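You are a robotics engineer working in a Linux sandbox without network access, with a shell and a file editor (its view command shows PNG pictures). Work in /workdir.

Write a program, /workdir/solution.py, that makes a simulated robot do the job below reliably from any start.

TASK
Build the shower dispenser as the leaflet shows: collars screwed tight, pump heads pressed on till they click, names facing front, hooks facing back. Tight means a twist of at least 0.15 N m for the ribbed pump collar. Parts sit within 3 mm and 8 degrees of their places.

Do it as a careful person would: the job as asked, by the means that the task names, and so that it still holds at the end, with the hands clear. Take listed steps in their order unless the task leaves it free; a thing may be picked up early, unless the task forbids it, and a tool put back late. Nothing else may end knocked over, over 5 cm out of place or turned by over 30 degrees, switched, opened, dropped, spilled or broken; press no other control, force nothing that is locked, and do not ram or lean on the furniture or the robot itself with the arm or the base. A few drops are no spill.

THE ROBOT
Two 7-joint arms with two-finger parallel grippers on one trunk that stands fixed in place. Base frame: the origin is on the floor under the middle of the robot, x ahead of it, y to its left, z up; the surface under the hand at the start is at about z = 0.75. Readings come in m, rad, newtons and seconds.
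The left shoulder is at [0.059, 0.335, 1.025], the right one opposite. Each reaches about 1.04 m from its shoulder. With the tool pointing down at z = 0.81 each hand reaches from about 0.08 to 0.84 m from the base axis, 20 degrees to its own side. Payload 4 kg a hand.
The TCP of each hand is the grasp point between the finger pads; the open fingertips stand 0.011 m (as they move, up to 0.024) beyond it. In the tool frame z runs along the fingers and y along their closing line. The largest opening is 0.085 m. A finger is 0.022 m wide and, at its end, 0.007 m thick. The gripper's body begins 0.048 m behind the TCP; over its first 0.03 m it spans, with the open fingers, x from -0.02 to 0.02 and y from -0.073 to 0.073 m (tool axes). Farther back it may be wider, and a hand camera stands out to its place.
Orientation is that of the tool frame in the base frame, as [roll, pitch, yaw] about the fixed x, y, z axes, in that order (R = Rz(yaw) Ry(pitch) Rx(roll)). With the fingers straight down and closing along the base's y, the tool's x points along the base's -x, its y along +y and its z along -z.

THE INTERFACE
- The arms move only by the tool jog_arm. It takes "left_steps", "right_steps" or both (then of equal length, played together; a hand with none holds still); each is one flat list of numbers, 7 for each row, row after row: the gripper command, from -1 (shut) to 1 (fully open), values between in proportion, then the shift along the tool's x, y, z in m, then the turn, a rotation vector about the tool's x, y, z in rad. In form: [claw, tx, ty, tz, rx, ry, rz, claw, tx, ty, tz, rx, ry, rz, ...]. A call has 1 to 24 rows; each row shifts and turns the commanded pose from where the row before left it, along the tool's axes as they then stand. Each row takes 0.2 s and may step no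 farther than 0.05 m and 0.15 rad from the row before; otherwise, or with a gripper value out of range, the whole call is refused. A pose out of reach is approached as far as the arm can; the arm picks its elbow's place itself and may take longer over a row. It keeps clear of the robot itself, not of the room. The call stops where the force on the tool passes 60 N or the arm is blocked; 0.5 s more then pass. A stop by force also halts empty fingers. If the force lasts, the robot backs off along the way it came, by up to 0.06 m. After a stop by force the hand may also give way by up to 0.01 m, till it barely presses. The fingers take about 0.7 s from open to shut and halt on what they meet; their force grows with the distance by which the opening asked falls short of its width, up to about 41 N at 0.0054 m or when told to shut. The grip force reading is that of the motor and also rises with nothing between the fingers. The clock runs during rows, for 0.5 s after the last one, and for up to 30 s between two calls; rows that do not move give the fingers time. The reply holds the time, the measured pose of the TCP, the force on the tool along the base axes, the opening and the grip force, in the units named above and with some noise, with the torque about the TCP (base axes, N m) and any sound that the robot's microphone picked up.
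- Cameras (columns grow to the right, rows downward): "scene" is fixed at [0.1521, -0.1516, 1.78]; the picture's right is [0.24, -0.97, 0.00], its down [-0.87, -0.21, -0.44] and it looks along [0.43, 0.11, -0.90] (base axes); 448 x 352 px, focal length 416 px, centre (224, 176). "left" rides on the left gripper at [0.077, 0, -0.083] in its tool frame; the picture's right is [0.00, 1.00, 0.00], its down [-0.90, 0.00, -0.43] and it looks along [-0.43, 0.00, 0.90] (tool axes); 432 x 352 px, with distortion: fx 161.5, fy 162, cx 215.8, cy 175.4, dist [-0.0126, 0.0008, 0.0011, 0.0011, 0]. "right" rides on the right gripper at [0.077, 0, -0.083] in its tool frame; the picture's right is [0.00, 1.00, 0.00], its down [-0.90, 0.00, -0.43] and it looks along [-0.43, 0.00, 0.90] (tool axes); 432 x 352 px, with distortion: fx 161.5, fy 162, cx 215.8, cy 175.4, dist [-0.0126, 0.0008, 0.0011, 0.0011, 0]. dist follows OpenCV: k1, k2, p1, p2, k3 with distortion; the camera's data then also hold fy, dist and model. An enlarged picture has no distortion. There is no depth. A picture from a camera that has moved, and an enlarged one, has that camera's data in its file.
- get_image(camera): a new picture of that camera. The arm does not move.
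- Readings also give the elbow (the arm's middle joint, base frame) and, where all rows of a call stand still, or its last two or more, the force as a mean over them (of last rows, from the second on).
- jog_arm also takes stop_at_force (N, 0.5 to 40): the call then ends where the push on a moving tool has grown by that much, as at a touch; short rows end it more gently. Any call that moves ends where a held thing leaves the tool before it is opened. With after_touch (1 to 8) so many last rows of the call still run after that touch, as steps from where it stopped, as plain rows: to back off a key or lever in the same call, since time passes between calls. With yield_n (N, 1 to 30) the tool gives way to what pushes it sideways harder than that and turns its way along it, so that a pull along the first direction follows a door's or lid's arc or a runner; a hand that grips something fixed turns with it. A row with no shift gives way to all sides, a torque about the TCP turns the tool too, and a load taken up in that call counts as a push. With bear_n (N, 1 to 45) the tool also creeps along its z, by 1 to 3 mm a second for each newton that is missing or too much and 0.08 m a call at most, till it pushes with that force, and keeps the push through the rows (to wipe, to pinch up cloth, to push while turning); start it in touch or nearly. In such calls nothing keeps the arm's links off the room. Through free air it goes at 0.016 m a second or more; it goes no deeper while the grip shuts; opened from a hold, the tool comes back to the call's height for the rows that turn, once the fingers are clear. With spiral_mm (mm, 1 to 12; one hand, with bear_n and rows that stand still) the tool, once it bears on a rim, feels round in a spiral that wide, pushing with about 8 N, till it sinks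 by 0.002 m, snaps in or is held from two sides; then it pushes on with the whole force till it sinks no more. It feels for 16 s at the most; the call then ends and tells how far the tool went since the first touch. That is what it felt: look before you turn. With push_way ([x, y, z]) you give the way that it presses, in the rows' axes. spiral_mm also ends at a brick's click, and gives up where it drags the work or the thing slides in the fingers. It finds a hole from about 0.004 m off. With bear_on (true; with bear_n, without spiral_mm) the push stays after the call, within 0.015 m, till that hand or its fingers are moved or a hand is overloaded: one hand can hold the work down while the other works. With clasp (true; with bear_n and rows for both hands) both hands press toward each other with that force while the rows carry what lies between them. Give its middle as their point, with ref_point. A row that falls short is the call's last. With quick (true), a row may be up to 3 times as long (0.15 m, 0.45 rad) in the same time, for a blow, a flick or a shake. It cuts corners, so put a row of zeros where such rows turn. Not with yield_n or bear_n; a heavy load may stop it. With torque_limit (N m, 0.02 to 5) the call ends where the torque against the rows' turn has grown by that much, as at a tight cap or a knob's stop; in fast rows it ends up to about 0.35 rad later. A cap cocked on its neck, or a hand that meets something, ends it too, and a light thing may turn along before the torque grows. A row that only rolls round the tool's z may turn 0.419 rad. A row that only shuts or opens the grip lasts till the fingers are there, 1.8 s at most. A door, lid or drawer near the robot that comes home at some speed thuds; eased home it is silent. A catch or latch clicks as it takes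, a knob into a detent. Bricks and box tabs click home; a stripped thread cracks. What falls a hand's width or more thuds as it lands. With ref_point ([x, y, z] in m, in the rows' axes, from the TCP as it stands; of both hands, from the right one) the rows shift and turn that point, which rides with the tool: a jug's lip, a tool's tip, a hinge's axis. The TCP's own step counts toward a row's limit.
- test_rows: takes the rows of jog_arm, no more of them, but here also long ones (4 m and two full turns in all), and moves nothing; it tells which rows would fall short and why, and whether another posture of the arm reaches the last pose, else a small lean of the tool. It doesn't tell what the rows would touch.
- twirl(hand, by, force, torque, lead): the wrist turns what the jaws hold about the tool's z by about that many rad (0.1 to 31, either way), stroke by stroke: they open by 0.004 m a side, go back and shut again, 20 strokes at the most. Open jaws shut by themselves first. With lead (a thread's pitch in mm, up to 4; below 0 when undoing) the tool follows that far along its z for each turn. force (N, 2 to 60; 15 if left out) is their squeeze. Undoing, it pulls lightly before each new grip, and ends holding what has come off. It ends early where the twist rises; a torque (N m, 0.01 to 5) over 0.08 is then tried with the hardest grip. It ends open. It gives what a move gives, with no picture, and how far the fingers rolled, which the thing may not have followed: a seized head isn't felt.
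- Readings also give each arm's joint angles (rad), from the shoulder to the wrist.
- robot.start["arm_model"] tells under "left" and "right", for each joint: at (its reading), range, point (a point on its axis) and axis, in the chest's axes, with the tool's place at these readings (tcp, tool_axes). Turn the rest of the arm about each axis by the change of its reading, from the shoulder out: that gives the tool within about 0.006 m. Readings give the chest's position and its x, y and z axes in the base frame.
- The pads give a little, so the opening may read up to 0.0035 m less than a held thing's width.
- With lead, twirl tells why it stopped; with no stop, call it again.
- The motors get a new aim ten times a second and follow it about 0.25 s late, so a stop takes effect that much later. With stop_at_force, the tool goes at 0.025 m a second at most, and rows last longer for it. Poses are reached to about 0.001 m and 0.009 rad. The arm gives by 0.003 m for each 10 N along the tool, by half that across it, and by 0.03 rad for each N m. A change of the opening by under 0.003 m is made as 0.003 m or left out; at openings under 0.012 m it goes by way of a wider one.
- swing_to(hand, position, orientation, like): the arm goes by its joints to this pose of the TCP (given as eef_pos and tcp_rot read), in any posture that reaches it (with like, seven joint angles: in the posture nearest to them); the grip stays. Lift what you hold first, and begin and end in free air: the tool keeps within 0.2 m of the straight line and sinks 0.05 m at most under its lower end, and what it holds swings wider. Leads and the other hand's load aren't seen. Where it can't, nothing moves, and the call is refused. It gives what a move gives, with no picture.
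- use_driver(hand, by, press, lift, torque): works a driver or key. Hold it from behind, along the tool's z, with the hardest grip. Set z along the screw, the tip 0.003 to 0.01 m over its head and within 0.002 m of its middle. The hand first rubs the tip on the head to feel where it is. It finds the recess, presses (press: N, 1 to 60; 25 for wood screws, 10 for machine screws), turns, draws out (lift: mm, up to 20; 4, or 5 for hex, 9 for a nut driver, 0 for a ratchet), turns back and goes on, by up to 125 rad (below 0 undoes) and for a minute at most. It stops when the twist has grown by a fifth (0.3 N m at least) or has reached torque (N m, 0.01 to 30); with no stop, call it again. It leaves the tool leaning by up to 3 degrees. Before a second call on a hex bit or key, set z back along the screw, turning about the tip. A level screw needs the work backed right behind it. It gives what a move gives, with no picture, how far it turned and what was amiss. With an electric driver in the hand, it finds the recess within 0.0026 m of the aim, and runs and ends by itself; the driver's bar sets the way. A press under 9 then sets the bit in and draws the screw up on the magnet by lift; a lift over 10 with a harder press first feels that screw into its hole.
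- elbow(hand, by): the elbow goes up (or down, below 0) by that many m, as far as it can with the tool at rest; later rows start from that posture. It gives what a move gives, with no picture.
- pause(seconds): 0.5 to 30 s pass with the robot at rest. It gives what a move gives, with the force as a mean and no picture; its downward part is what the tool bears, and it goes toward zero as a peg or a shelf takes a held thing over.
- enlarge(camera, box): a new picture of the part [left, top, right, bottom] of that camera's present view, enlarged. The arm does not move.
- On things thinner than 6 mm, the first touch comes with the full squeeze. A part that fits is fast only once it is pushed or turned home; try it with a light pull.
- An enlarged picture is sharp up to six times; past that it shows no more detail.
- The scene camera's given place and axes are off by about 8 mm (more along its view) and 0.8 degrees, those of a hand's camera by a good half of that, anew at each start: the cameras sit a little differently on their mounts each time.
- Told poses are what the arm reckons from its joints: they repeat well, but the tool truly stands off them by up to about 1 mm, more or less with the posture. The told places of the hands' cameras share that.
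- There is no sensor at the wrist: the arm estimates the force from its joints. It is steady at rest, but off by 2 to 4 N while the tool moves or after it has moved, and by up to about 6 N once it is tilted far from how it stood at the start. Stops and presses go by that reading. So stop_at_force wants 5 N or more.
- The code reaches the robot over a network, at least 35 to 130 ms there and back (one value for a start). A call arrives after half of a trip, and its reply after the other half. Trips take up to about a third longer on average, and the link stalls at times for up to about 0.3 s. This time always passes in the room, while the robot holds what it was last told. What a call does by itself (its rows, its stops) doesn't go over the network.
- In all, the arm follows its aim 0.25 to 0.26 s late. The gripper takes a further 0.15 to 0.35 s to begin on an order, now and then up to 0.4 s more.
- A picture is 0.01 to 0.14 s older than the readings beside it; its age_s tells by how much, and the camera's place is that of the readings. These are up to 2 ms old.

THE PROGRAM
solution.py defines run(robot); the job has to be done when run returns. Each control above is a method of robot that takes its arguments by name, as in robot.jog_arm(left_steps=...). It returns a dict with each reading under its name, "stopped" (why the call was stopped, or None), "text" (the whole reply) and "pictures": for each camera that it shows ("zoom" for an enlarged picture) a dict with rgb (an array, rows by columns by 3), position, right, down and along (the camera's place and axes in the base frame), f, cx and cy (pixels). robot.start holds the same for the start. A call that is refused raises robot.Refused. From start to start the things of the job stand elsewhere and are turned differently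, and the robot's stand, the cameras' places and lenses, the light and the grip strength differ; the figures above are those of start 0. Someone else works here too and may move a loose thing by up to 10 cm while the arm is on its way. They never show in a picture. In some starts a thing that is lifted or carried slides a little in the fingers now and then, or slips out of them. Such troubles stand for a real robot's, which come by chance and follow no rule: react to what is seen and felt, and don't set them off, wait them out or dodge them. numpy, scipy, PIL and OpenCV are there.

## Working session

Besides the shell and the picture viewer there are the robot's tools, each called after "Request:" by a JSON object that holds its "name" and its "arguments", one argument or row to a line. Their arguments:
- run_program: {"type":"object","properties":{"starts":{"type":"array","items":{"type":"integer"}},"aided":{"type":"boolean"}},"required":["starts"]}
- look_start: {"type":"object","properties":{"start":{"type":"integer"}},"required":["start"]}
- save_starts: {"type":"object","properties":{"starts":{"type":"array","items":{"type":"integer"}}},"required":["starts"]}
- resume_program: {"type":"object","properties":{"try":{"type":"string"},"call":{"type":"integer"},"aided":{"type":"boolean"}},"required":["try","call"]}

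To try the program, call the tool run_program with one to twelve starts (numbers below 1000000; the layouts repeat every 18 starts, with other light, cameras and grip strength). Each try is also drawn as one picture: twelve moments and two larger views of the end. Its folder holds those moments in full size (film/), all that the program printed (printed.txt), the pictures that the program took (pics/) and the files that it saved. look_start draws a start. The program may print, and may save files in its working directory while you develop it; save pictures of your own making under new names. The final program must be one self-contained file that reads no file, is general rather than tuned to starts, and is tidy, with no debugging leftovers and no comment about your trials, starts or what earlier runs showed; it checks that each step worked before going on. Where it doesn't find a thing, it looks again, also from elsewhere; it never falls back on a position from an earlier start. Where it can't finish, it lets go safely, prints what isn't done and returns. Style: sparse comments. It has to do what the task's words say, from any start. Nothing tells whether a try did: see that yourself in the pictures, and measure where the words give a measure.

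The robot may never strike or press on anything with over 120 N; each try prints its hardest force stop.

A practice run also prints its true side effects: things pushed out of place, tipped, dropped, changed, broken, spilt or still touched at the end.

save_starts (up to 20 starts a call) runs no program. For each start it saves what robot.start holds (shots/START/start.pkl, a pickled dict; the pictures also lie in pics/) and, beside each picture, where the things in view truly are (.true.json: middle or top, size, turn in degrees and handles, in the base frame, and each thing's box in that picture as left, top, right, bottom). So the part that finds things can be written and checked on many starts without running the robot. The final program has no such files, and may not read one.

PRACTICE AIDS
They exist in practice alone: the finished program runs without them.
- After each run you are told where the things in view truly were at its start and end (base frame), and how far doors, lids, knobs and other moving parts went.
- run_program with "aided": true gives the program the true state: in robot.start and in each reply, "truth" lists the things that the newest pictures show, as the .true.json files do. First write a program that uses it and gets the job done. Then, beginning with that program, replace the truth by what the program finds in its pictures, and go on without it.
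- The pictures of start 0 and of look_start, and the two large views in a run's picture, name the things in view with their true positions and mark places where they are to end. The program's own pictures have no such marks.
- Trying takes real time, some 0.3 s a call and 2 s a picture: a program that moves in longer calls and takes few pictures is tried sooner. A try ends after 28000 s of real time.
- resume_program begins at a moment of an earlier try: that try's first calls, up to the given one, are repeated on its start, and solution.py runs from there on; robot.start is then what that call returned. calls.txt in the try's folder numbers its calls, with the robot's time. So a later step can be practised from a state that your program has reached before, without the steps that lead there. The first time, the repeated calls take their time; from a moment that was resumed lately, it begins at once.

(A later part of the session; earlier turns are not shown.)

```bash
cd /workdir && cat src/d_hand.py
```

```text
class Link:
    """The robot and its newest readings."""

    def __init__(self, robot):
        self.robot, self.readings, self.heard = robot, robot.start, ""

    def do(self, control, **arguments):
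        self.readings = getattr(self.robot, control)(**arguments)
        self.heard += str(self.readings.get("heard", ""))
        return self.readings


class Hand:
    CAMERA = frame([0.077, 0, -0.083], np.array([[0, -0.903, -0.430], [1, 0, 0], [0, -0.430, 0.903]]))
    WRIST = 0.3095  # from the tool back to the wrist
    FOLDED, REACH = 0.24, 0.734  # from the shoulder to the wrist

    def __init__(self, link, name):
        self.link, self.name, self.side = link, name, 1 if name == "left" else -1
        self.shoulder, self.mount = np.array([0.06, 0.33 * self.side, 1.025]), np.zeros(6)
        self.aim, self.claw = self.pose, 1.0
        self.base = None  # the base's pose as this hand's camera and arm have it
        self.part = self.hold = None  # what it holds, and that part's pose in the tool frame
        self.width = self.gripped = 0.0  # the part's width, and the opening that it was taken with

    def reading(self, key):
        return self.link.readings[f"{self.name}_{key}"]

    @property
    def pose(self):
        axes = Rotation.from_euler("xyz", self.reading("tcp_rot")).as_matrix()
        return frame(self.reading("eef_pos"), axes)

    @property
    def opening(self):
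        return self.reading("opening")

    @property
    def load(self):
        return self.pose @ self.hold

    def attitude(self, pose):
        """The tool's lean from straight down, and its yaw counted within the wrist's range."""
        lean = swing(-Z, pose[:3, 2])
        return turn_vector(lean), self.side * 2.35 + wrap(heading(lean.T @ pose[:3, :3] @ DOWN) - self.side * 2.35)

    def least_yaw(self, place):
        """How far the hand must be turned outward at a place for its last joint to stay in range."""
        x, y, _ = place - self.shoulder
        return np.arctan2(self.side * y, x) - 0.24

    def within_reach(self, pose, spare=0.0):
        """The pose, moved on its level if it is too far from the shoulder or too near."""
        arm = pose[:3, 3] - self.WRIST * pose[:3, 2] - self.shoulder
        far, farthest = np.hypot(*arm[:2]), np.sqrt(max(0, (self.REACH - spare) ** 2 - arm[2] ** 2))
        return shifted(pose, arm * [1, 1, 0] * (np.clip(far, self.FOLDED + spare, farthest) / far - 1))

    def suits(self, pose):
        """Whether the arm and the wrist can take up the pose."""
        lean, yaw = self.attitude(pose)
        least, spare = self.least_yaw(pose[:3, 3]), 0.6 * max(0, np.linalg.norm(lean) - 0.2)
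        outward, above = unit((pose[:3, 3] - self.shoulder) * [1, 1, 0]), shifted(pose, 0.06 * Z)
        return (least + spare < self.side * yaw < min(least, 0) + 5.3 - spare and np.linalg.norm(lean) < 58 * DEG
                and pose[:3, 2] @ outward > -0.38 and np.array_equal(self.within_reach(above, 0.01), above))

    def easy(self, place):
        return downward(place, self.side * max(0, self.least_yaw(place) + 0.3))

    def send(self, poses, **options):
        """Plays the poses as rows. True if the arm was stopped on the way."""
        for first in range(0, len(poses), 24):
            batch, rows, start = poses[first:first + 24], [], self.aim
            for pose in batch:
                step = inverse(self.aim) @ pose
                rows += [self.claw, *step[:3, 3], *turn_vector(step[:3, :3])]
                self.aim = pose
            stopped = self.link.do("jog_arm", **{f"{self.name}_steps": [float(v) for v in rows]}, **options)["stopped"]
            if stopped and self.part and "left the tool" in stopped:
                self.aim = self.pose
                self.lose()
            if stopped:
                way = unit(self.aim[:3, 3] - start[:3, 3])
                on_line = shifted(start, way * (way @ (self.pose[:3, 3] - start[:3, 3])))
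                self.aim = on_line if self.near(on_line) else self.pose
                return True
        return False

    def near(self, pose, slack=1.0):
        off = inverse(self.pose) @ pose
        return (np.linalg.norm(off[:3, 3]) < 1.8 * MM * slack
                and np.linalg.norm(turn_vector(off[:3, :3])) < 0.016 * slack)

    def path(self, targets, step):
        poses, start = [], self.aim
        lean, yaw = self.attitude(start)
        wrist = self.side * (2.5 - self.reading("joint angles")[6])
        yaw = wrist + wrap(yaw - wrist)
        for target in targets:
            new_lean, new_yaw = self.attitude(target)
            way = target[:3, 3] - start[:3, 3]
            angle = np.linalg.norm(new_lean - lean) + abs(new_yaw - yaw)
            n = int(max(1, np.ceil(np.linalg.norm(way) / step), np.ceil(angle / 0.135)))
            for t in np.arange(1, n + 1) / n:
                axes = turn(lean + t * (new_lean - lean)) @ turn(Z * (yaw + t * (new_yaw - yaw))) @ DOWN
                poses.append(frame(start[:3, 3] + t * way, axes))
            start, lean, yaw = target, new_lean, new_yaw
        return poses

    def go(self, *targets, step=0.04):
        """Moves through free air to the last target and comes to rest there."""
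        targets = [self.within_reach(target) for target in targets]
        for _ in range(4):
            if self.send(self.path(targets, step) + [targets[-1]] * 2):
                raise Lost(f"the {self.name} arm met something")
            if not self.near(self.aim):
                self.send([self.aim] * 4)
            if self.near(self.aim):
                return
            self.aim, targets = self.pose, targets[-1:]
        if not self.near(targets[-1], 3):
            raise Lost(f"the {self.name} arm can't reach its place")

    def trim(self, point, place, ways=(1, 1, 0)):
        """Brings a point fixed to the tool to a place. The arm ignores steps much under a millimetre."""
        for tolerance in (0.5 * MM, 1.1 * MM):
            error = (place - apply(self.pose, point)) * ways
            if np.linalg.norm(error) > tolerance:
                self.send([shifted(self.aim, error)] * 2)

    def feel(self, by, force=6, step=2 * MM):
        """Moves till a touch. True if there was one."""
        return self.send(self.path([shifted(self.aim, by)], step), stop_at_force=force)

    def push(self, way, force):
        """Presses straight down. A load bends the arm outward, so past the way to go the aim leans back."""
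        there = shifted(self.aim, -way * Z)
        outward = unit((there[:3, 3] - self.shoulder) * [1, 1, 0])
        poses = self.path([there, shifted(there, -0.032 * (Z + 0.15 * outward))], 3 * MM)
        self.send(poses, **({"stop_at_force": force} if force <= 40 else {}))

    def grip(self, opening):
        self.claw = float(np.clip(opening / 0.0425 - 1, -1, 1))
        self.send([self.aim])

    def take(self, soft=False):
        """Shuts the fingers on something of the expected width, afresh if it squashes and isn't meant to."""
        for _ in range(5):
            self.grip(0)
            self.gripped = self.opening
            if (0.3 * self.width if soft else self.width - 3.5 * MM) < self.gripped < self.width + 3.5 * MM:
                return True
            self.grip(self.width + 12 * MM)
            if not 0.5 * self.width < self.gripped < self.width:
                break
        return False

    def lose(self):
        part, self.part = self.part, None
        raise Slipped(f"the {part} has slipped out")

    def check_grip(self):
        if self.opening < 0.6 * self.gripped:
            self.lose()

    def let_go(self):
        self.part = None
        self.grip(self.width + 9 * MM)

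    def sight_pads(self):
        """Corrects the camera's mount sideways by where the shut pads appear."""
        view = self.look(apply(self.pose, PADS.cloud))
        view.fingers = Shape()
        pose = fit(PADS, view.tool, [view], [0.5 * MM, 2 * MM, 0.5 * MM, 0, 0, 0], view.tool[:3, :3], 2 * MM)
        if support(PADS, pose, [view]) > 0.4:
            self.mount[0] -= (inverse(view.tool) @ pose)[1, 3]

    def look(self, points, border=8 * MM):
        """An enlarged picture that takes in the points."""
        points = np.reshape(points, (-1, 3))
        camera = self.pose @ self.CAMERA @ frame(self.mount[:3], turn(self.mount[3:]))
        local = apply(inverse(camera), points)
        depth = np.maximum(local[:, 2:], 0.02)
        size, f = np.array([432, 352]), 161.5
        low = np.clip(((local[:, :2] - border) / depth).min(0) * f + size / 2, 0, size)
        high = np.clip(((local[:, :2] + border) / depth).max(0) * f + size / 2, 0, size)
        half = size * np.clip(((high - low) / size).max(), 1 / 6, 0.9) / 2
        middle = np.clip((low + high) / 2, half, size - half)
        box = [int(round(v)) for v in (*(middle - half), *(middle + half))]
        picture = self.link.robot.enlarge(camera=self.name, box=box)["pictures"]["zoom"]
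        return View(picture, self.mount, self.pose, self.opening)
```

```bash
cd /workdir && sed -n 1,400p src/e_job.py
```

```text
SLANTS = (0, 40, 90, 140, 180)  # of the grasps, from the part's top
THREAD = 2.55 * WHOLE  # how far a collar turns before it meets its seat
STEPS = ([(kind, column) for kind in (PLATES, BOTTLES, SEALS) for column in (-1, 0, 1)]
         + [(kind, column) for kind in (PUMPS, COLLARS, HEADS) for column in (1, 0, -1)] + [(HOOKS, 1), (HOOKS, -1)])


def corners(centre, half):
    return np.asarray(centre) + np.array(list(itertools.product((-1, 1), repeat=3))) * half


def square_grid(span, step, heights=(0,)):
    steps = np.arange(-span, span + step / 2, step)
    return np.array(list(itertools.product(steps, steps, heights)))


def spun(pose, angle):
    return pose @ frame(axes=turn(Z * angle))


def lowest(shape, pose):
    return apply(pose, shape.cloud)[:, 2].min()


def alike(pose, other):
    off = inverse(pose) @ other
    return np.linalg.norm(off[:3, 3]) < 0.015 and np.linalg.norm(turn_vector(off[:3, :3])) < 35 * DEG


def gap_between(shape, pose, other, at):
    relative = inverse(pose) @ at
    return min(shape.gap(apply(relative, other.cloud)).min(), other.gap(apply(inverse(relative), shape.cloud)).min())


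class Job:
    def __init__(self, robot):
        self.link = Link(robot)
        self.left, self.right = Hand(self.link, "left"), Hand(self.link, "right")
        self.steps, self.order, self.site = list(STEPS), None, None
        self.parts = []
        self.vacant = []  # (kind, pose) for each emptied holder
        self.misses = []  # parts that weren't where they had been seen
        self.blocked = []  # poses that a hand couldn't get to

    def hand_for(self, kind):
        return self.left if kind in (PLATES, BOTTLES, SEALS) else self.right

    def colour_for(self, kind, column):
        return self.order[1 - column] if kind in (PLATES, BOTTLES) else None

    def loose(self, kind, colour):
        return [p for p in self.parts if p.kind is kind and p.colour == colour and not p.seated]

    def fitted(self, kind, column):
        return next((p for p in self.parts if p.seated and p.kind is kind and p.column == column), None)

    # Getting about

    def level(self, hand):
        return hand.base[2, 3] - BASE_HEIGHT

    def obstacles(self, hand, *but):
        holders = [(kind.stored.holder, shifted(pose, -kind.stored.height * Z)) for kind, pose in self.vacant]
        return ([(p.kind.shape, p.pose) for p in self.parts if p not in but] + holders
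                + [(BASE, hand.base), (SHEET, self.site @ SHEET_IN_BASE)])

    def clearance(self, hand, shape, pose, *but):
        """The room round a shape, up to 30 mm."""
        cloud = apply(pose, shape.cloud)
        near = [(other, at) for other, at in self.obstacles(hand, *but)
                if cdist(cloud, apply(at, other.middle[None])).min() < other.radius + 0.04]
        return min([0.03] + [gap_between(shape, pose, *thing) for thing in near])

    def skyline(self, hand):
        """A function that tells how high things stand within 25 mm of given points."""
        def cells(points):
            return tuple(np.clip((points[:, :2] + (0, 1)) / (5 * MM), 0, 399).astype(int).T)

        things = np.vstack([apply(at, shape.cloud) for shape, at in self.obstacles(hand)])
        heights = np.full((400, 400), self.level(hand) + (0 if hand.part else 0.134))
        np.maximum.at(heights, cells(things), things[:, 2])
        heights = cv2.dilate(heights, cv2.getStructuringElement(cv2.MORPH_ELLIPSE, (11, 11)))
        return lambda points: heights[cells(points)]

    def travel(self, hand, target):
        """Across, over whatever stands near the way. A load goes low, beside things and away from the table's edge."""
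        start, middle, level, skyline = hand.aim, hand.base[0, 3], self.level(hand), self.skyline(hand)
        load = apply(hand.hold, hand.part.kind.shape.cloud) if hand.part else np.zeros((1, 3))
        points, step = np.vstack([gripper(hand.opening).cloud, load]), 0.025 if hand.part else 0.04
        turning = np.linalg.norm(turn_vector(start[:3, :3].T @ target[:3, :3])) > 0.6
        lanes = [np.minimum((start[0, 3], target[0, 3]), middle + 0.14 if turning else np.inf)]
        if hand.part:
            lanes += [(middle + x, middle + x) for x in np.arange(-0.1, 0.13, 0.02)]
        routes = []
        for first, second in lanes:
            bends = [frame([x, pose[1, 3], start[2, 3]], pose[:3, :3])
                     for x, pose in ((first, start), (second, target), (target[0, 3], target))]
            poses = [start] + hand.path(bends, step)
            needs = [(skyline(apply(pose, points)) - points @ pose[2, :3]).max() + 0.018 for pose in poses]
            heights = np.maximum.accumulate(needs + [-1])[1:].clip(min(start[2, 3], target[2, 3]))
            poses = [shifted(pose, (height - pose[2, 3]) * Z) for pose, height in zip(poses, heights)]
            loads = [apply(pose, load) for pose in poses]
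            risk = sum(1 + (at[:, 2].min() - level) / 0.04 + 2 * (skyline(at).max() > level + 5 * MM)
                       + 3 * (at[:, 0].mean() - (at[:, 2].max() - level) < middle - 0.17) for at in loads)
            routes.append((risk, poses))
        poses = min(routes, key=lambda route: route[0])[1]
        hand.go(*(hand.within_reach(pose, 8 * MM) for pose in (*poses, target)), step=1.2 * step)

    def park(self, hand):
        self.travel(hand, hand.easy(self.site[:3, 3] + [-0.06, hand.side * 0.33, 0.22]))

    # Finding the base, the order and the parts

    def find_base(self):
        hands = (self.left, self.right)
        level = 0.76
        for attempt in range(3):
            views = [hand.look(corners([0.56, hand.pose[1, 3] - hand.side * 0.18, level], [0.15, 0.3, 0]))
                     for hand in hands]
            guesses = candidates(BASE, Rest(34), level, views, (0.36, -0.4), (0.76, 0.4), grid=5 * MM,
                                 yaws=np.arange(-30, 31, 3) * DEG, tile=0.2)
            for _, pose in guesses[:6]:
                poses = [fit(BASE, pose, [view], [0.01, 0.01, 0.01, 0.02, 0.02, 0.05], reach=8 * MM) for view in views]
                if max(support(BASE, pose, [view]) for pose, view in zip(poses, views)) > 0.5:
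                    self.left.base, self.right.base = (frame(p[:3, 3], turn(Z * heading(p))) for p in poses)
                    self.site = self.left.base
                    return
            for hand in hands:
                hand.go(downward([0.52 + 0.06 * attempt, hand.side * 0.2, 1.05]))
        raise Trouble("the base isn't found")

    def calibrate(self, hand):
        """Finds the base and the camera's mount together, from round the base and a touch on its top."""
        views, seen = [], []
        yaw = heading(hand.base)
        shifts = square_grid(16 * MM, 2 * MM, np.arange(-8, 9, 4) * MM)
        for place, twist in (((0.02, 0, 0.11), HALF), ((0.02, 0, 0.11), QUARTER), ((0.02, 0, 0.11), 0),
                             ((0.07, -0.06, 0.06), 0), ((0.07, 0.06, 0.06), 0)):
            target = downward(apply(hand.base, place), yaw + hand.side * twist)
            hand.go(hand.within_reach(target, 0.015)) if twist < HALF else self.travel(hand, target)
            view = hand.look(apply(hand.base, BASE.cloud))
            scores = match(BASE, [hand.base], shifts, [view], 1.5 * MM, points_used=300)
            pose = fit(BASE, shifted(hand.base, shifts[scores.argmax()]), [view], [5 * MM] * 3 + [0.02] * 3,
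                       reach=4 * MM)
            if support(BASE, pose, [view]) > 0.45:
                views.append(view)
                seen.append(apply(inverse(view.camera) @ pose, BASE.cloud[::10]))
        if len(views) < 3:
            raise Trouble("the base isn't seen well enough")

        def misfit(x):
            wanted = apply(frame(x[6:9], turn(Z * x[9])), BASE.cloud[::10])
            gaps = [apply(v.told @ frame(x[:3], turn(x[3:6])), p) - wanted for v, p in zip(views, seen)]
            return np.r_[np.ravel(gaps) / MM, x[:3] / (4 * MM), x[3:6] / 0.01]

        x = least_squares(misfit, np.r_[hand.mount, hand.base[:3, 3], yaw], x_scale=MM).x
        hand.mount[:], hand.base = x[:6], frame(x[6:9], turn(Z * x[9]))
        hand.grip(0)
        hand.go(*(downward(apply(hand.base, [-0.012, 0.11 * hand.side, z]), yaw) for z in (0.065, 0.045)))
        if not hand.feel(-0.045 * Z, 5):
            raise Trouble("the base isn't felt")
        rise = hand.pose[2, 3] - finger_reach(0) + 0.2 * MM - hand.base[2, 3]
        hand.go(shifted(hand.aim, 0.06 * Z))
        hand.mount[:3] += rise * views[0].told[2, :3]
        hand.base = fit(BASE, shifted(hand.base, rise * Z), views, [2 * MM, 2 * MM, 0, 0, 0, 0.01], reach=2 * MM,
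                        mount_spread=[2 * MM] * 3 + [0.01] * 3)
        if support(BASE, hand.base, views) < 0.45:
            raise Trouble("the camera can't be calibrated")
        hand.sight_pads()
        self.site = hand.base

    def base_in_view(self, hand, span):
        """The quality and the pose of the base in a new picture, sought within the span of where it was."""
        def others(pose):
            return [(hand.part.kind.shape, hand.load)] + [(p.kind.shape, pose @ p.in_base)
                                                          for p in self.parts if p.seated]

        def judged(pose):
            pose = fit(BASE, pose, [view], [2 * MM, 2 * MM, 0, 0, 0, 0.02], others=others(pose))
            return support(BASE, pose, [view], others=others(pose)), pose

        view = hand.look(apply(hand.base, BASE.cloud), span - 15 * MM)
        best = judged(hand.base)
        if best[0] < 0.5:
            shifts, poses = square_grid(span, 2 * MM), [spun(hand.base, a * DEG) for a in range(-20, 21)]
            scores = match(BASE, poses, shifts, [view], 1.5 * MM, others=others(hand.base), points_used=150)
            i, k = np.unravel_index(scores.argmax(), scores.shape)
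            moved = judged(shifted(poses[i], shifts[k]))
            if moved[0] > best[0] + 0.07:
                return moved
        return best

    def check_base(self, hand):
        """The base stands loose, so it is looked at before each part goes on. True if it is about where it was."""
        quality, pose = self.base_in_view(hand, 0.03)
        near = quality > 0.38
        if not near:
            hand.go(hand.within_reach(shifted(hand.aim, 0.07 * Z), 8 * MM))
            quality, pose = self.base_in_view(hand, 0.12)
            if quality < 0.38:
                raise Lost("the base isn't seen")
        move = pose @ inverse(hand.base)
        near &= np.linalg.norm(apply(pose, BASE.cloud) - apply(hand.base, BASE.cloud), axis=1).max() < 10 * MM
        self.left.base, self.right.base = move @ self.left.base, move @ self.right.base
        for part in self.parts:
            if part.seated:
                part.pose = hand.base @ part.in_base
        return near

    def read_leaflet(self, hand):
        """The colours from left to right, by the largest drawing that shows the three side by side."""
        for aside, height in ((-0.06, 0.15), (0.04, 0.18), (-0.14, 0.2)):
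            lean = turn(Z * heading(hand.base)) @ turn(-0.5 * Y) @ DOWN
            self.travel(hand, frame(apply(hand.base, [0.06, aside, height]), lean))
            view = hand.look(apply(hand.base, corners([0.21, 0, 0], [0.03, 0.22, 0.04])))
            blobs = []
            for colour in COLOURS:
                mask = np.uint8(view.tint(colour, 0.65 * COLOURS[colour][2]))
                _, _, stats, centres = cv2.connectedComponentsWithStats(mask)
                blobs.append([(colour, c, max(s[2:4])) for s, c in zip(stats[1:], centres[1:]) if s[4] > 30])
            rows = []
            for three in itertools.product(*blobs):
                names, centres, sizes = zip(*sorted(three, key=lambda blob: -blob[1][0]))
                size, (first, second) = np.mean(sizes), np.diff(centres, axis=0)
                if (np.ptp(sizes) < 0.3 * size and np.linalg.norm(first - second) < 0.3 * size
                        and size < -first[0] < 2 * size and abs(first[1]) < 0.5 * size):
                    rows.append((size, names))
            if rows:
                return max(rows)[1]
        raise Trouble("the leaflet can't be read")

    def side_of(self, hand, inner):
        """The corners of the hand's stretch of the table, from `inner` beside the base's middle outward."""
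        ends = self.site[:2, 3] + [[-0.19, hand.side * inner], [0.27, hand.side * 0.57]]
        return ends.min(0), ends.max(0)

    def overview(self, hand, low, high, height):
        """Pictures from above that show each place between two corners from several sides."""
        views, level, (inner, outer) = [], self.level(hand), self.side_of(hand, -0.1)
        count = np.maximum(2, np.round((high - low) / 0.15)).astype(int)
        for i, k in itertools.product(*map(range, count)):
            x, y = low + (high - low) * (np.array([i, count[1] - 1 - k if i % 2 else k]) + 0.5) / count
            place = np.clip([x + 0.03, y], inner, outer - [0.11, 0])
            self.travel(hand, hand.easy(np.r_[place, level + height]))
            if hand.claw < 1:
                hand.grip(0.085)
            views.append(hand.look(corners([x, y, level], [0.13, 0.16, 0]), 0))
        return views

    def needed(self, kind, colour):
        return sum(k is kind and self.colour_for(k, column) == colour for k, column in self.steps)

    def times_missed(self, part):
        return sum(p.kind is part.kind and np.linalg.norm(p.middle - part.middle) < 0.01 for p in self.misses)

    def doubt(self, hand, part):
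        """The straight edges of the base, the mat and the table can pass for a part."""
        foot = apply(inverse(hand.base), part.pose[None, :3, 3])
        if part.rest.holder:
            unlikely = BASE.gap(foot)[0] < 0.01 or not -0.125 < foot[0, 0] < 0.16
        else:
            unlikely = part.kind is HOOKS and abs(part.pose[1, 2]) > 0.95 and not -0.14 < foot[0, 0] < 0.16
        return 0.2 * unlikely + 0.1 * self.times_missed(part)

    def survey(self, hand, low, high, height=0.2, lost=None):
        """Checks the hand's loose parts between two corners and seeks the missing. A `lost` kind may lie anyhow."""
        views, level = self.overview(hand, low, high, height), self.level(hand)
        kinds = [k for k in (BOTTLES, PLATES, SEALS, PUMPS, HOOKS, COLLARS, HEADS) if self.hand_for(k) is hand]
        for part in [p for p in self.parts if p.kind in kinds and not p.seated]:
            if (abs(part.middle[:2] - (low + high) / 2) < (high - low) / 2 - 0.02).all():
                again = refined(part.kind, part.rest, level, part.pose, views, part.colour,
                                others=self.obstacles(hand, part))
                part.pose, part.quality = again.pose, again.quality
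                if part.quality < (0.48 if part.kind is lost else 0.33):
                    self.parts.remove(part)
        for kind, colour in itertools.product(kinds, (*self.order, None)):
            count = self.needed(kind, colour) - len(self.loose(kind, colour))
            if count > 0:
                found = spot(kind, level, views, low, high, colour, self.obstacles(hand), kind is lost)
                for part in found:
                    part.quality -= self.doubt(hand, part)
                self.parts += [p for p in sorted(found, key=lambda p: -p.quality)[:count] if p.quality > 0.35]

    def search(self, hand, kind, colour, place, height):
        """Looks round the place, and then over the hand's whole side, till no part of that sort is missing."""
        for low, high in ((place[:2] - 0.14, place[:2] + 0.14), self.side_of(hand, -0.16)):
            self.survey(hand, low, high, height, kind)
            if sum(p.quality > 0.48 for p in self.loose(kind, colour)) >= self.needed(kind, colour):
                return

    # Picking up and setting down

    def grasp_for(self, hand, part, pose, slant, *but):
        """The room round the best grasp of about that slant on the part in that pose, and the grasp."""
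        kind, options = part.kind, []
        grasps = [grasp for grasp in kind.grasps if abs(grasp.slant - slant) <= 10]
        wish = QUARTER if kind is BOTTLES else max(0, hand.least_yaw(pose[:3, 3]) + 0.2)
        for grasp in grasps:
            tool, shape = pose @ grasp.pose, gripper(grasp.width + 12 * MM, 50)
            if (hand.suits(tool) and lowest(shape, tool) > lowest(kind.shape, pose) - 0.5 * MM
                    and not any(alike(tool, other) for other in self.blocked)):
                room = self.clearance(hand, shape, tool, part, *but)
                awkward = abs(hand.side * hand.attitude(tool)[1] - wish) - 3 * tool[2, 0]
                options.append((min(room, 6 * MM) - awkward * MM, room, grasp))
        return max(options, key=lambda option: option[0])[1:] if options else (-1, None)

    def miss(self, part, why):
        self.parts.remove(part)
        self.misses.append(part)
        raise Lost(f"the {part} {why}")

    def look_closely(self, hand, part, must_see=True):
        level = self.level(hand)
        view = hand.look(part.cloud[part.cloud[:, 2] > level + part.rest.hidden], 12 * MM)
        tries = [refined(part.kind, part.rest, level, shifted(part.pose, shift * 3 * MM), [view], part.colour)
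                 for shift in (0 * X, X, -X, Y, -Y)]
        best = max(tries, key=lambda again: again.quality)
        if best.quality > (0.56 if must_see else 0.48) - 0.08 * self.times_missed(part):
            part.pose, part.quality = best.pose, best.quality
        elif must_see:
            self.miss(part, "isn't where it was")

    def look_from_above(self, hand, part):
        self.travel(hand, hand.easy(part.middle + 0.12 * Z))
        self.look_closely(hand, part)

    def look_in_hand(self, hand, also=()):
        """Finds how the held part sits in the fingers now. Returns the picture."""
        hand.check_grip()
        cloud = apply(hand.load, hand.part.kind.shape.cloud)
        view = hand.look(np.vstack([cloud, cloud - 6 * MM * Z, np.reshape(also, (-1, 3))]))
        if hand.opening > 0.7 * hand.width:
            hand.hold, hand.part.quality = held_pose(hand.part.kind, hand.hold, view)
        return view

    def pick(self, hand, part, slant=0):
        if slant:
            self.look_from_above(hand, part)
        kind, grasp = part.kind, self.grasp_for(hand, part, part.pose, slant)[1]
        if not grasp:
            self.miss(part, "can't be got at")
        tool, hand.width = part.pose @ grasp.pose, grasp.width
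        back = (tool[2, 3] - part.cloud[:, 2].max() - 0.04) / tool[2, 2] * -tool[:3, 2]
        hand.grip(grasp.width + 12 * MM)
        self.travel(hand, shifted(tool, back))
        self.look_closely(hand, part, must_see=not slant)
        tool = part.pose @ grasp.pose
        hand.go(shifted(tool, back - 8 * MM * unit(back)))
        if not hand.feel((tool - hand.aim)[:3, 3], step=5 * MM):
            hand.trim(np.zeros(3), tool[:3, 3], (1, 1, 0.6))
        blocked = np.linalg.norm((hand.pose - tool)[:3, 3]) > (8 if kind is BOTTLES else 3) * MM
        if blocked or not hand.take(soft=kind is SEALS and not part.rest.holder):
            self.blocked += [tool] * int(blocked and self.times_missed(part) > 0)
            hand.go(shifted(hand.aim, back))
            self.miss(part, "isn't gripped")
        self.parts.remove(part)
        hand.part, hand.hold = part, inverse(hand.pose) @ part.pose
        hand.hold[1, 3] -= apply(hand.hold, grasp.pose[:3, 3])[1]
        way = Z
        if part.rest.holder:
            way = part.pose[:3, 2]
            foot = apply(part.pose, Z * part.rest.hidden / 2)[:2]
            self.vacant.append((kind, frame([*foot, self.level(hand) + part.rest.height], turn(Z * heading(part.pose)))))
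        hand.go(shifted(hand.aim, max(0.012, part.rest.hidden + 0.008) * way), step=8 * MM)
        view = self.look_in_hand(hand)
        if not slant and angle_between(hand.hold[:3, 2], grasp.pose[2, :3]) > 10 * DEG:
            raise Lost(f"the {part} is askew in the fingers")
        if kind is PLATES:
            side, letters = lettering(hand.load, view)
            if (side > 0) == (letters is not None):
                hand.hold = spun(hand.hold, HALF)

    def places_for(self, hand, rest, away_from):
        """Poses in which the held part could be left to rest that way."""
        kind = hand.part.kind
        twists = np.arange(0, WHOLE, kind.period or 15 * DEG)
        if rest.holder:
            holders = [pose for owner, pose in self.vacant if owner is kind]
            if kind in (PLATES, HOOKS):
                holders, twists = [*holders, self.seat_for(hand, *self.steps[0])], (0, HALF)
            return [spun(pose, twist) for pose in holders for twist in twists]
        attitude = min((rest.axes @ turn(Z * twist) for twist in twists),
                       key=lambda axes: (axes @ hand.hold[:3, :3].T)[2, 2])
        turns = [turn(Z * yaw) @ attitude for yaw in np.arange(0, WHOLE, 30 * DEG)]
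        poses = []
        for x, y in itertools.product(np.arange(-0.11, 0.13, 0.045), np.arange(0.36, -0.01, -0.045)):
            place = self.site[:3, 3] * [1, 1, 0] + [x, hand.side * y, self.level(hand) + rest.height]
            in_the_way = away_from and (y < 0.2 or np.linalg.norm((place - away_from.middle)[:2]) < 0.12)
            if not in_the_way and self.clearance(hand, SEAL, frame(place)) > 0.02:
                poses += [frame(place - axes @ kind.shape.middle * [1, 1, 0], axes) for axes in turns]
        return poses

    def free_place(self, hand, away_from):
        """A pose and a rest for the held part from which it can be taken again, as near upright as the hold allows."""
        part, kind, shape = hand.part, hand.part.kind, gripper(hand.width + 12 * MM)
        for rest, slant in ((kind.standing or kind.stored, 0), *((rest, slant) for slant in (40, 90) for rest in kind.lying),
                            (kind.upturned, 140)):
            options = []
            for pose in self.places_for(hand, rest, away_from) if rest else ():
```

```bash
cd /workdir && sed -n 401,760p src/e_job.py; cat dev/tail.py; cat tmp/drop.py
```

```text
                tool = pose @ inverse(hand.hold)
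                fall = self.level(hand) - lowest(shape, tool)
                if fall < 0.012 and hand.suits(tool):
                    room = self.clearance(hand, shape, shifted(tool, max(0, fall) * Z))
                    if not rest.holder:
                        room = min(room, self.clearance(hand, kind.shape, pose) - 5 * MM)
                    far = np.linalg.norm((pose - hand.load)[:2, 3])
                    options.append((room + 0.02 * tool[0, 2] - max(0, fall) - 0.03 * far, room, pose))
            for _, room, pose in sorted(options, key=lambda option: -option[0]):
                if room > 2 * MM and self.grasp_for(hand, part, pose, slant)[0] > 3 * MM:
                    return pose, rest
        raise Trouble(f"there is no room to put the {part} down")

    def put_down(self, hand, away_from=None):
        part, (pose, rest) = hand.part, self.free_place(hand, away_from)
        depth = part.kind.entry if rest.holder else 0
        self.travel(hand, shifted(pose @ inverse(hand.hold), (depth + 0.022) * Z))
        self.look_in_hand(hand)
        tool = pose @ inverse(hand.hold)
        hand.go(shifted(tool, (max(depth, self.level(hand) - lowest(gripper(hand.opening), tool)) + 6 * MM) * Z))
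        if rest.holder:
            self.lower_in(hand, pose)
            self.vacant = [(kind, at) for kind, at in self.vacant if not np.allclose(at[:3, 3], pose[:3, 3])]
            pose = pose @ frame(axes=rest.axes)
        else:
            hand.feel(-0.02 * Z, 5, 1.5 * MM)
        part.pose, part.rest = shifted(pose, (hand.load - pose)[:3, 3] * [1, 1, 0]), rest
        self.parts.append(part)
        hand.let_go()
        hand.go(hand.aim @ frame(-0.07 * Z), step=0.015)

    def find_top(self, hand, plate):
        """The letters lie in a plate's upper half. One that lies on them has most likely fallen forward."""
        self.look_from_above(hand, plate)
        letters = lettering(plate.pose, hand.look(plate.cloud))[1]
        upside_down = plate.pose[0, 2] > 0 if letters is None else letters < PLATE.middle[2]
        if upside_down:
            plate.pose = plate.pose @ frame(2 * PLATE.middle, turn(X * HALF))

    def drag(self, hand, part):
        """Draws a part that lies too close to something into the open, under the shut fingertips."""
        def room(way):
            gaps = [self.clearance(hand, part.kind.shape, shifted(part.pose, share * way), part) for share in (0.3, 1)]
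            return sum(gaps) - 0.1 * abs(part.middle[0] + way[0] - hand.base[0, 3] - 0.02)

        way = max((0.04 * turn(Z * a * DEG)[:, 0] for a in range(0, 360, 20)), key=room)
        heights, shape, options = part.cloud[:, 2], gripper(0), []
        top = np.r_[part.cloud[heights > heights.max() - 2 * MM, :2].mean(0), heights.max()]
        for lean, yaw in itertools.product((0, 0.3, 0.6), np.arange(0, WHOLE, 30 * DEG)):
            axes = turn(lean * np.cross(Z, unit(way))) @ turn(Z * yaw) @ DOWN
            points = shape.cloud @ axes.T
            tool = frame(top - points[points[:, 2] < points[:, 2].min() + MM].mean(0), axes)
            if hand.suits(tool):
                gap = min(self.clearance(hand, shape, shifted(tool, share * way), part) for share in (0, 1))
                options.append((min(gap, 6 * MM) - MM * (lean + 0.2 * abs(hand.attitude(tool)[1])), gap, tool))
        _, gap, tool = max(options, key=lambda option: option[0], default=(0, 0, None))
        if gap > 0:
            hand.grip(0)
            self.travel(hand, shifted(tool, 0.015 * Z))
            if hand.feel(-0.025 * Z, 5):
                hand.send(hand.path([shifted(hand.aim, way)], 3 * MM), bear_n=6)
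            hand.aim = hand.pose
            hand.go(shifted(hand.aim, 0.05 * Z))

    def moves_for(self, hand, part):
        """Parts to move, each with a slant to take it at, so that this one can be taken from its top."""
        bottles = [p for p in self.parts if p.kind is BOTTLES and p is not part and not p.seated
                   and np.linalg.norm(p.middle - part.middle) < 0.15]
        for slant in SLANTS:
            room = self.grasp_for(hand, part, part.pose, slant)[0]
            yield room, part, slant
            for bottle in bottles:
                if self.grasp_for(hand, part, part.pose, slant, bottle)[0] > room + MM:
                    yield from ((self.grasp_for(hand, bottle, bottle.pose, s)[0], bottle, s) for s in SLANTS)

    def make_ready(self, hand, part):
        """Stands the part up, or makes room round it, till it can be taken from its top."""
        if part.kind is PLATES and abs(part.pose[2, 2]) < 0.5:
            self.find_top(hand, part)
        upright = part.rest.holder or part.kind is BOTTLES and part.pose[2, 2] > 0.9
        for _ in range(5):
            move = next((move for least in ((2 * MM, -2 * MM) if upright or self.times_missed(part) else (2 * MM,))
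                         for room, *move in self.moves_for(hand, part) if room > least), None)
            if move == [part, 0]:
                return
            if not move:
                break
            self.pick(hand, *move)
            self.put_down(hand, None if move[0] is part else part)
        if not part.rest.holder:
            self.drag(hand, part)
        self.miss(part, "can't be got at")

    # Fitting

    def seat_for(self, hand, kind, column):
        seat = hand.base @ frame(kind.seat + Y * column * (113 if kind is HOOKS else PITCH) * MM)
        if kind in GOES_ON:
            below = self.fitted(GOES_ON[kind][0], column)
            seat[:2, 3] = apply(below.pose, Z * below.kind.top)[:2]
        return seat

    def tool_over(self, hand, seat, height):
        """The tool's pose that holds its part so high over the point of entry, turned as suits the wrist."""
        kind = hand.part.kind
        wish = hand.side * QUARTER if kind is BOTTLES else 0
        poses = [spun(seat, twist) @ inverse(hand.hold) for twist in np.arange(0, WHOLE, kind.period or DEG)]
        return shifted(min(poses, key=lambda pose: abs(hand.attitude(pose)[1] - wish)), (kind.entry + height) * Z)

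    def aim_at(self, hand, column):
        """Carries the held part over its seat and looks at it and at what it goes on. Returns the seat."""
        kind = hand.part.kind
        aside = 14 * MM * hand.side * Y * (kind is HEADS)  # else the spout hides the pump's stem
        for _ in range(2):
            self.travel(hand, shifted(self.tool_over(hand, self.seat_for(hand, kind, column), 0.028), aside))
            if self.check_base(hand):
                break
        if kind not in GOES_ON:
            self.look_in_hand(hand)
            return self.seat_for(hand, kind, column)
        below = self.fitted(GOES_ON[kind][0], column)
        shape, floor = below.kind.shape, below.pose[2, 3] + GOES_ON[kind][1]
        view = self.look_in_hand(hand, below.cloud[below.cloud[:, 2] > floor])
        load, shifts = [(kind.shape, hand.load)], square_grid(4 * MM, 0.5 * MM)
        scores = match(shape, [below.pose], shifts, [view], 0.3 * MM, floor, load, 150)
        least = 0.3
        for shift, reach in ((0 * X, 2 * MM), (shifts[scores.argmax()], MM)):
            pose = fit(shape, shifted(hand.base @ below.in_base, shift), [view], [MM, MM, 0, 0, 0, 0], reach=reach,
                       floor=floor, others=load)
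            quality = support(shape, pose, [view], floor, load)
            if quality > least:
                least, below.pose = quality + 0.04, pose
        below.in_base = inverse(hand.base) @ below.pose
        return self.seat_for(hand, kind, column)

    def height_over(self, hand, seat):
        return hand.load[2, 3] - seat[2, 3]

    def lower_in(self, hand, seat):
        """Lowers the held part till it is past every rim, trying round about where it meets one."""
        kind, rings = hand.part.kind, [(0, 1), (0.8, 6), (1.6, 8), (2.4, 10)]
        offsets = [r * MM * turn(Z * WHOLE * (k + i / 2) / n)[:, 0] for i, (r, n) in enumerate(rings) for k in range(n)]
        for count, offset in enumerate(offsets):
            hand.trim(hand.hold[:3, 3], seat[:3, 3] + offset)
            hand.feel(-Z * (self.height_over(hand, seat) + 4 * MM))
            if self.height_over(hand, seat) < kind.inside:
                return
            hand.check_grip()
            if count % 6 == 0:
                self.look_in_hand(hand)
                if self.height_over(hand, seat) < kind.inside:
                    return
            hand.send([shifted(hand.aim, Z * max(2.5 * MM, kind.entry - self.height_over(hand, seat)))] * 3)
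        raise Lost(f"the {hand.part} doesn't go in")

    def twist(self, hand, step, rows, torque):
        """Turns the held collar, bearing on it so that the base stays put. True if the torque stopped it."""
        hand.aim = hand.pose
        stopped = hand.send([spun(hand.aim, step * k) for k in range(rows)], bear_n=15, torque_limit=torque)
        hand.aim = hand.pose
        return stopped

    def tighten(self, hand):
        """Turns on in small steps while the twist grows. Returns its reading, which holds about 0.15 N m of friction."""
        torques = [0]
        for count in range(11):
            self.twist(hand, 0.025, 4, 0.8)
            torques.append(hand.reading("ft_torque")[2])
            if np.mean(torques[-2:]) > 0.52 or count >= 3 and max(torques[-2:]) < 0.22:
                break
        return np.mean(torques[-2:])

    def regrip(self, hand):
        """Turns the open hand back. It rises first, since bearing down leaves the arm's aim too low."""
        place = hand.pose
        hand.grip(hand.width + 10 * MM)
        hand.go(shifted(place, 0.015 * Z))
        hand.go(downward(place[:3, 3] + 0.015 * Z), downward(place[:3, 3]), step=5 * MM)
        if not hand.take():
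            raise Trouble("the collar isn't gripped")

    def screw(self, hand, seat):
        turned = 0
        for _ in range(30):
            start = hand.reading("joint angles")[6]
            if start < -1.6:
                self.regrip(hand)
                continue
            stopped = self.twist(hand, 0.18, min(24, int((start + 2.1) / 0.18) + 1), 0.26)
            torque = self.tighten(hand) if stopped else 0
            turned += start - hand.reading("joint angles")[6]
            tight = torque > (0.36 if turned > THREAD else 0.52)
            if tight and (turned > 9 or self.height_over(hand, seat) < 3 * MM):
                return
            if tight:  # it is cocked on its thread
                self.twist(hand, -0.18, 2 + int((2.5 - hand.reading("joint angles")[6]) / 0.18), 1.0)
                turned = 0
        raise Trouble("the collar doesn't get tight")

    def is_home(self, kind, height):
        return height < 2.2 * MM and (kind is not HEADS or "snap" in self.link.heard)

    def press(self, hand, part):
        """Feels the part's top with the shut fingertips and presses it home. Returns how far it stays proud."""
        kind = part.kind
        home = frame(apply(part.pose, Z * kind.top) + finger_reach(0) * Z, turn(Z * hand.attitude(hand.aim)[1]) @ DOWN)

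        def gauge(above):
            hand.go(shifted(home, above * Z))
            hand.feel((home - hand.aim)[:3, 3] - 5 * MM * Z, step=3 * MM)
            return hand.pose[2, 3] - home[2, 3]

        hand.grip(0)
        proud = gauge(kind.entry + 0.012)
        for force in {PUMPS: (40, 50), HEADS: (40, 50)}.get(kind, (15,)):
            if not -2 * MM < proud < kind.inside + 2 * MM:
                break
            hand.push(max(0, proud), force)
            proud = gauge(max(0, proud) + 5 * MM)
            if self.is_home(kind, proud):
                break
        hand.go(shifted(home, (max(0, proud) + 0.02) * Z))
        return proud

    def inspect(self, hand, part):
        """Whether the part is seen in its seat."""
        kind, seat = part.kind, part.pose
        floor = seat[2, 3] + kind.hidden
        view = hand.look(part.cloud[part.cloud[:, 2] > floor])
        spread = [MM, MM, 0.2 * MM, 0.005, 0.02 if kind is HOOKS else 0.002, 0.03 if kind.period else 0]
        leans = [seat @ frame(axes=turn(Y * a * DEG)) for a in ((0, 1.5, 3) if kind is HOOKS else (0,))]
        poses = [fit(kind.shape, pose, [view], spread, floor=floor, pivot=seat[:3, 3]) for pose in leans]
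        part.quality, pose = max(((support(kind.shape, p, [view], floor), p) for p in poses), key=lambda e: e[0])
        if part.quality < 0.45 or np.linalg.norm(pose[:3, 3] - seat[:3, 3]) > 2.5 * MM:
            return False
        part.pose, part.in_base = pose, inverse(hand.base) @ pose
        return True

    def leave_perched(self, hand, part, height):
        part.pose, part.in_base = shifted(part.pose, height * Z), None
        part.rest = Rest((part.pose[2, 3] - self.level(hand)) / MM, period=part.kind.period, play=5)

    def put(self, hand, column):
        """Fits the held part and checks it. False if it is left loose over its seat, to be taken again."""
        part, kind = hand.part, hand.part.kind
        seat, fell, self.link.heard = self.seat_for(hand, kind, column), False, ""
        try:
            seat = self.aim_at(hand, column)
            hand.go(self.tool_over(hand, seat, 6 * MM), step=0.012)
            self.lower_in(hand, seat)
        except Slipped:
            fell = True
            if np.linalg.norm((hand.load - seat)[:2, 3]) > 0.02:
                raise
        hand.part, part.pose, part.column, part.in_base = None, seat, column, inverse(hand.base) @ seat
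        self.parts.append(part)
        if kind is COLLARS and not fell:
            self.screw(hand, seat)
        for force in () if fell else {PUMPS: (30, 40), HEADS: (30,), SEALS: (), COLLARS: ()}.get(kind, (14,)):
            if self.height_over(hand, seat) > 2 * MM:
                hand.push(0 if kind is HEADS else self.height_over(hand, seat), force)
        home = not fell and self.is_home(kind, self.height_over(hand, seat))
        hand.let_go()
        hand.go(shifted(hand.aim, Z * max(0, part.cloud[:, 2].max() + 0.045 - hand.aim[2, 3])), step=0.015)
        if fell and kind in (COLLARS, HEADS):
            self.leave_perched(hand, part, 7 * MM)
            return False
        if kind is COLLARS or home and kind is not SEALS and self.inspect(hand, part):
            return True
        proud = self.press(hand, part)
        if proud < -2 * MM:
            self.miss(part, "isn't in its seat")
        if proud > 2.5 * MM and kind is PUMPS:
            raise Trouble("a pump is stuck above its seat")
        if proud > 2.5 * MM:
            self.leave_perched(hand, part, proud)
            return False
        self.inspect(hand, part)
        return True

    def free_hand(self, hand):
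        hand.aim = hand.pose
        if hand.part:
            self.put_down(hand)
        elif hand.claw < 1:
            hand.let_go()

    def mount_part(self, hand, kind, column):
        colour, mishap = self.colour_for(kind, column), None
        for attempt in range(9):
            try:
                if mishap is not None:
                    self.free_hand(hand)
                    self.search(hand, kind, colour, mishap, 0.19 + 0.015 * (attempt % 4))
                    mishap = None
                if not self.loose(kind, colour):
                    raise Lost(f"no {kind.name} is found")
                part = min(self.loose(kind, colour), key=lambda p: abs(p.middle[1] - hand.base[1, 3]))
                self.make_ready(hand, part)
                self.pick(hand, part)
                if self.put(hand, column):
                    return
            except Lost as lost:
                if self.fitted(kind, column):
                    raise
                print(f"Looking again, as {lost}.")
                mishap = hand.pose[:3, 3]
        raise Trouble(f"a {kind.name} can't be fitted")

    def build(self):
        left, right = self.left, self.right
        self.find_base()
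        self.park(left)
        self.calibrate(right)
        self.order = self.read_leaflet(right)
        self.survey(right, *self.side_of(right, 0.11))
        self.park(right)
        self.calibrate(left)
        self.survey(left, *self.side_of(left, 0.11))
        hand = left
        while self.steps:
            kind, column = self.steps[0]
            if self.hand_for(kind) is not hand:
                self.park(hand)
                hand = self.hand_for(kind)
            self.mount_part(hand, kind, column)
            del self.steps[0]
        self.park(hand)

    def give_up(self):
        """Puts down what is held and draws the hands clear."""
        for hand in (self.left, self.right) if self.site is not None else ():
            try:
                self.free_hand(hand)
                self.park(hand)
            except (Trouble, self.link.robot.Refused) as trouble:
                print(f"The {hand.name} hand isn't clear, as {trouble}.")


def run(robot):
    job = Job(robot)
    try:
        job.build()
    except (Trouble, robot.Refused) as trouble:
        places = {1: "left", 0: "middle", -1: "right"}
        print(f"Stopped, as {trouble}. Not done:",
              ", ".join(f"the {places[column]} {kind.name}" for kind, column in job.steps) or "clearing the hands")
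        job.give_up()


# ---- dev logging ----
import pickle as _pk, time as _tm
np.set_printoptions(precision=1, suppress=True, linewidth=200)
_LOG = {'views': [], 'fits': [], 'truth': [], 'calls': []}; _S = {'calls': 0, 'depth': 0, 'last': None}
_NAMES = {id(v): k for k, v in list(globals().items()) if isinstance(v, Shape)}
def _d(T):
    if T is None: return 'None'
    return '[%.1f %.1f %.1f|%.1f %.1f %.1f]' % (*(T[:3, 3] * 1000), *(Rotation.from_matrix(T[:3, :3]).as_euler('xyz') / DEG))
def _f(x):
    if isinstance(x, Part): return f'{x}{_d(x.pose)}q{x.quality:.2f}'
    if isinstance(x, Hand): return x.name[0]
    if isinstance(x, Kind): return x.name
    if isinstance(x, np.ndarray): return _d(x) if x.shape == (4, 4) else (str(x * 1000) if x.size < 7 else '..')
    if isinstance(x, (list, tuple)): return '(' + ' '.join(_f(v) for v in x[:5]) + ')'
    if isinstance(x, float): return '%.4f' % x
    if isinstance(x, (View, Rest, Shape)): return type(x).__name__[0]
    return str(x)
_OUT = open('log.txt', 'w')
def _say(*a): _OUT.write('%d/%d ' % (_S['calls'], len(_LOG['views'])) + ' ' * _S['depth'] + ' '.join(map(str, a)) + '\n'); _OUT.flush()
_init = View.__init__
def _vinit(self, picture, mount, tool, opening):
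    _init(self, picture, mount, tool, opening); self.n = len(_LOG['views'])
    _LOG['views'].append(dict(pic={k: v for k, v in picture.items() if k != 'rgb'}, mount=mount, tool=tool, opening=opening))
View.__init__ = _vinit
_sup = support
def support(shape, pose, views, floor=-np.inf, others=()):
    q = _sup(shape, pose, views, floor, others)
    _LOG['fits'].append(dict(shape=_NAMES.get(id(shape)), pose=pose, views=[v.n for v in views], floor=floor, q=q)); return q
_spot = spot
def spot(kind, *a, **k):
    t = _tm.process_time(); r = _spot(kind, *a, **k); _say('spot %.1fs' % (_tm.process_time() - t), _f(r[:5])); return r
class _Rob:
    def __init__(s, r): s.r = r; s.start = r.start; s.Refused = r.Refused
    def __getattr__(s, n):
        def call(**k):
            rep = getattr(s.r, n)(**k); _S['calls'] += 1
            if n == 'enlarge':
                _LOG['truth'].append(rep.get('truth'))
            h = k.get('hand') or ('left' if 'left_steps' in k else 'right')
            extra = [l[:200] for l in rep['text'].split('\n') if not l.startswith(('left_', 'right_', 'chest', 'clock', 'left joints', 'right joints', 'truth', 'stops so far'))] if n != 'enlarge' else []
            if 'torque_limit' in k: extra = ['STOP' if rep['stopped'] else '', 'T%.2f yaw%.0f' % (rep[h + '_ft_torque'][2], rep[h + '_tcp_rot'][2] / DEG)] + extra[1 if rep['stopped'] else 0:]
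            _LOG['calls'].append({q: rep.get(q) for q in [h + w for w in ('_eef_pos', '_tcp_rot', '_opening', '_contact_force', '_joint angles', '_grip_force')] + ['clock', 'stopped']})
            if extra or 'stop_at_force' in k and k['stop_at_force'] > 10:
                _say('>', n, k.get('stop_at_force', ''), np.array(rep[h + '_eef_pos']) * 1000, 'w%.1f' % (rep[h + '_opening'] * 1000), 'F', rep[h + '_contact_force'], ['touch' if 'changed by as much' in l else l for l in extra])
            return rep
        return call
def _wrap(cls, name, before=False):
    fn = getattr(cls, name)
    def w(self, *a, **k):
        if before: _say('*' + name, *map(_f, a), 't=%.0f' % self.link.readings.get('clock', 0))
        _S['depth'] += 1
        try: r = fn(self, *a, **k)
        except Trouble as e:
            _say('!!', name, e, 'w%.1f' % (a[0].opening * 1000), _d(a[0].pose)); raise
        finally: _S['depth'] -= 1
        h = a[0]
        if name == 'look_in_hand': _say('LIH', h.part, 'q%.2f' % h.part.quality, _d(h.hold), 'w%.1f' % (h.opening * 1000))
        elif name == 'aim_at': _say('seat', _d(r))
        elif name == 'lower_in': _say('lower_in over %.1f' % (self.height_over(h, a[1]) * 1000), 'off', (h.load - a[1])[:2, 3] * 1000)
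        elif name == 'screw': _say('screw over %.1f' % (self.height_over(h, a[1]) * 1000))
        elif name == 'check_base': _say('base', r, 'q%.2f' % _LOG['fits'][-1]['q'], _d(h.base))
        elif not before: _say(name, *map(_f, a[1:]), '->', _f(r))
        if name in ('look_in_hand', 'inspect', 'look_closely') and _LOG['truth'] and _LOG['truth'][-1]:
            _q, _p = (h.part, h.load) if name == 'look_in_hand' else (a[1], a[1].pose)
            _m = apply(_p, _q.kind.shape.middle); _t = _LOG['truth'][-1]
            _t = _t['things'] if isinstance(_t, dict) else _t
            _t = min(_t, key=lambda t: np.linalg.norm(t['centre'] - _m) + (_q.kind.name.split()[-1] != t['name'].split()[-1]))
            _say('   true-est', _t['name'], (_t['centre'] - _m) * 1000, 'yaw', _t['yaw'], 'tilt', _t['tilt'])
        if name == 'calibrate': _say('mount', h.mount * 1000, 'base', _d(h.base))
        return r
    setattr(cls, name, w)
for _n in ('calibrate', 'read_leaflet', 'look_closely', 'look_in_hand', 'inspect', 'lower_in', 'screw', 'check_base', 'press', 'aim_at', 'free_place', 'find_top'): _wrap(Job, _n)
for _n in ('mount_part', 'pick', 'put', 'search', 'put_down', 'survey'): _wrap(Job, _n, True)
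_run = run
def run(robot):
    t = _tm.time()
    try: _run(_Rob(robot))
    finally:
        _pk.dump(_LOG, open('log.pkl', 'wb')); print('real %.0f cpu %.0f' % (_tm.time() - t, _tm.process_time()))


# ---- forced drops (practice only) ----
_D = {'arm': False, 'plan': None, 'broken': set()}
_KINDS = (PLATES, BOTTLES, SEALS, PUMPS, COLLARS, HEADS, HOOKS)
_go = Hand.go
def _dropgo(self, *targets, step=0.04):
    if _D['arm'] and self.part and len(targets) > 4:
        _D['arm'] = False
        poses = self.path([self.within_reach(t) for t in targets], step)
        k = int(_D['rng'].integers(1, max(2, min(len(poses) - 2, 21))))
        rows = []
        for i, pose in enumerate(poses[:k + 3]):
            s = inverse(self.aim) @ pose
            if i == k: self.claw = float(np.clip((self.width + 0.015) / 0.0425 - 1, -1, 1))
            rows += [self.claw, *s[:3, 3], *turn_vector(s[:3, :3])]; self.aim = pose
        self.link.do('jog_arm', **{self.name + '_steps': [float(v) for v in rows]})
        self.aim = self.pose
        _say('DROP', self.part, 'row', k, 'of', len(poses), _d(self.load)); print('DROP', self.part, _d(self.load))
        self.lose()
    return _go(self, *targets, step=step)
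Hand.go = _dropgo
_mount = Job.mount_part
def _dropmount(self, hand, kind, column):
    if _D['plan'] is None:
        _D['rng'] = np.random.default_rng(_SEED + int(abs(self.link.robot.start['left_eef_pos'][0]) * 1e5))
        _D['plan'] = {(k, int(_D['rng'].choice((-1, 1) if k is HOOKS else (-1, 0, 1)))) for k in _KINDS if k is not BOTTLES or _D['rng'].random() < 0.5}
    if column in _D['broken'] and kind in GOES_ON: return
    _D['arm'] = (kind, column) in _D['plan']; t = _S['calls']; armed = _D['arm']
    try:
        _mount(self, hand, kind, column)
        if armed: print('  fitted after', _S['calls'] - t, 'calls')
    except Trouble as e:
        print('  FAILED', kind.name, column, e)
        if kind not in (PLATES, HOOKS): _D['broken'].add(column)
        try: self.free_hand(hand)
        except Trouble:
            hand.let_go()
Job.mount_part = _dropmount
_search = Job.search
def _logsearch(self, hand, kind, colour, place, height):
    n = len(_LOG['truth']); _search(self, hand, kind, colour, place, height); seen = {}
    for T in _LOG['truth'][n:]:
        for t in (T['things'] if isinstance(T, dict) else T or []):
            if t['name'].split()[-1] == kind.name.split()[-1]: seen[tuple(t['centre'])] = t
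    _say('TRUE', [(t['name'], np.array(t['centre']) * 1000, t['yaw'], t['tilt']) for t in seen.values() if t['centre'][2] < 0.83])
    _say('LOOSE', [(_f(p), p.middle * 1000) for p in self.loose(kind, colour)])
Job.search = _logsearch
for _n in ('drag', 'make_ready'): _wrap(Job, _n, True)
_SEED = 1
```

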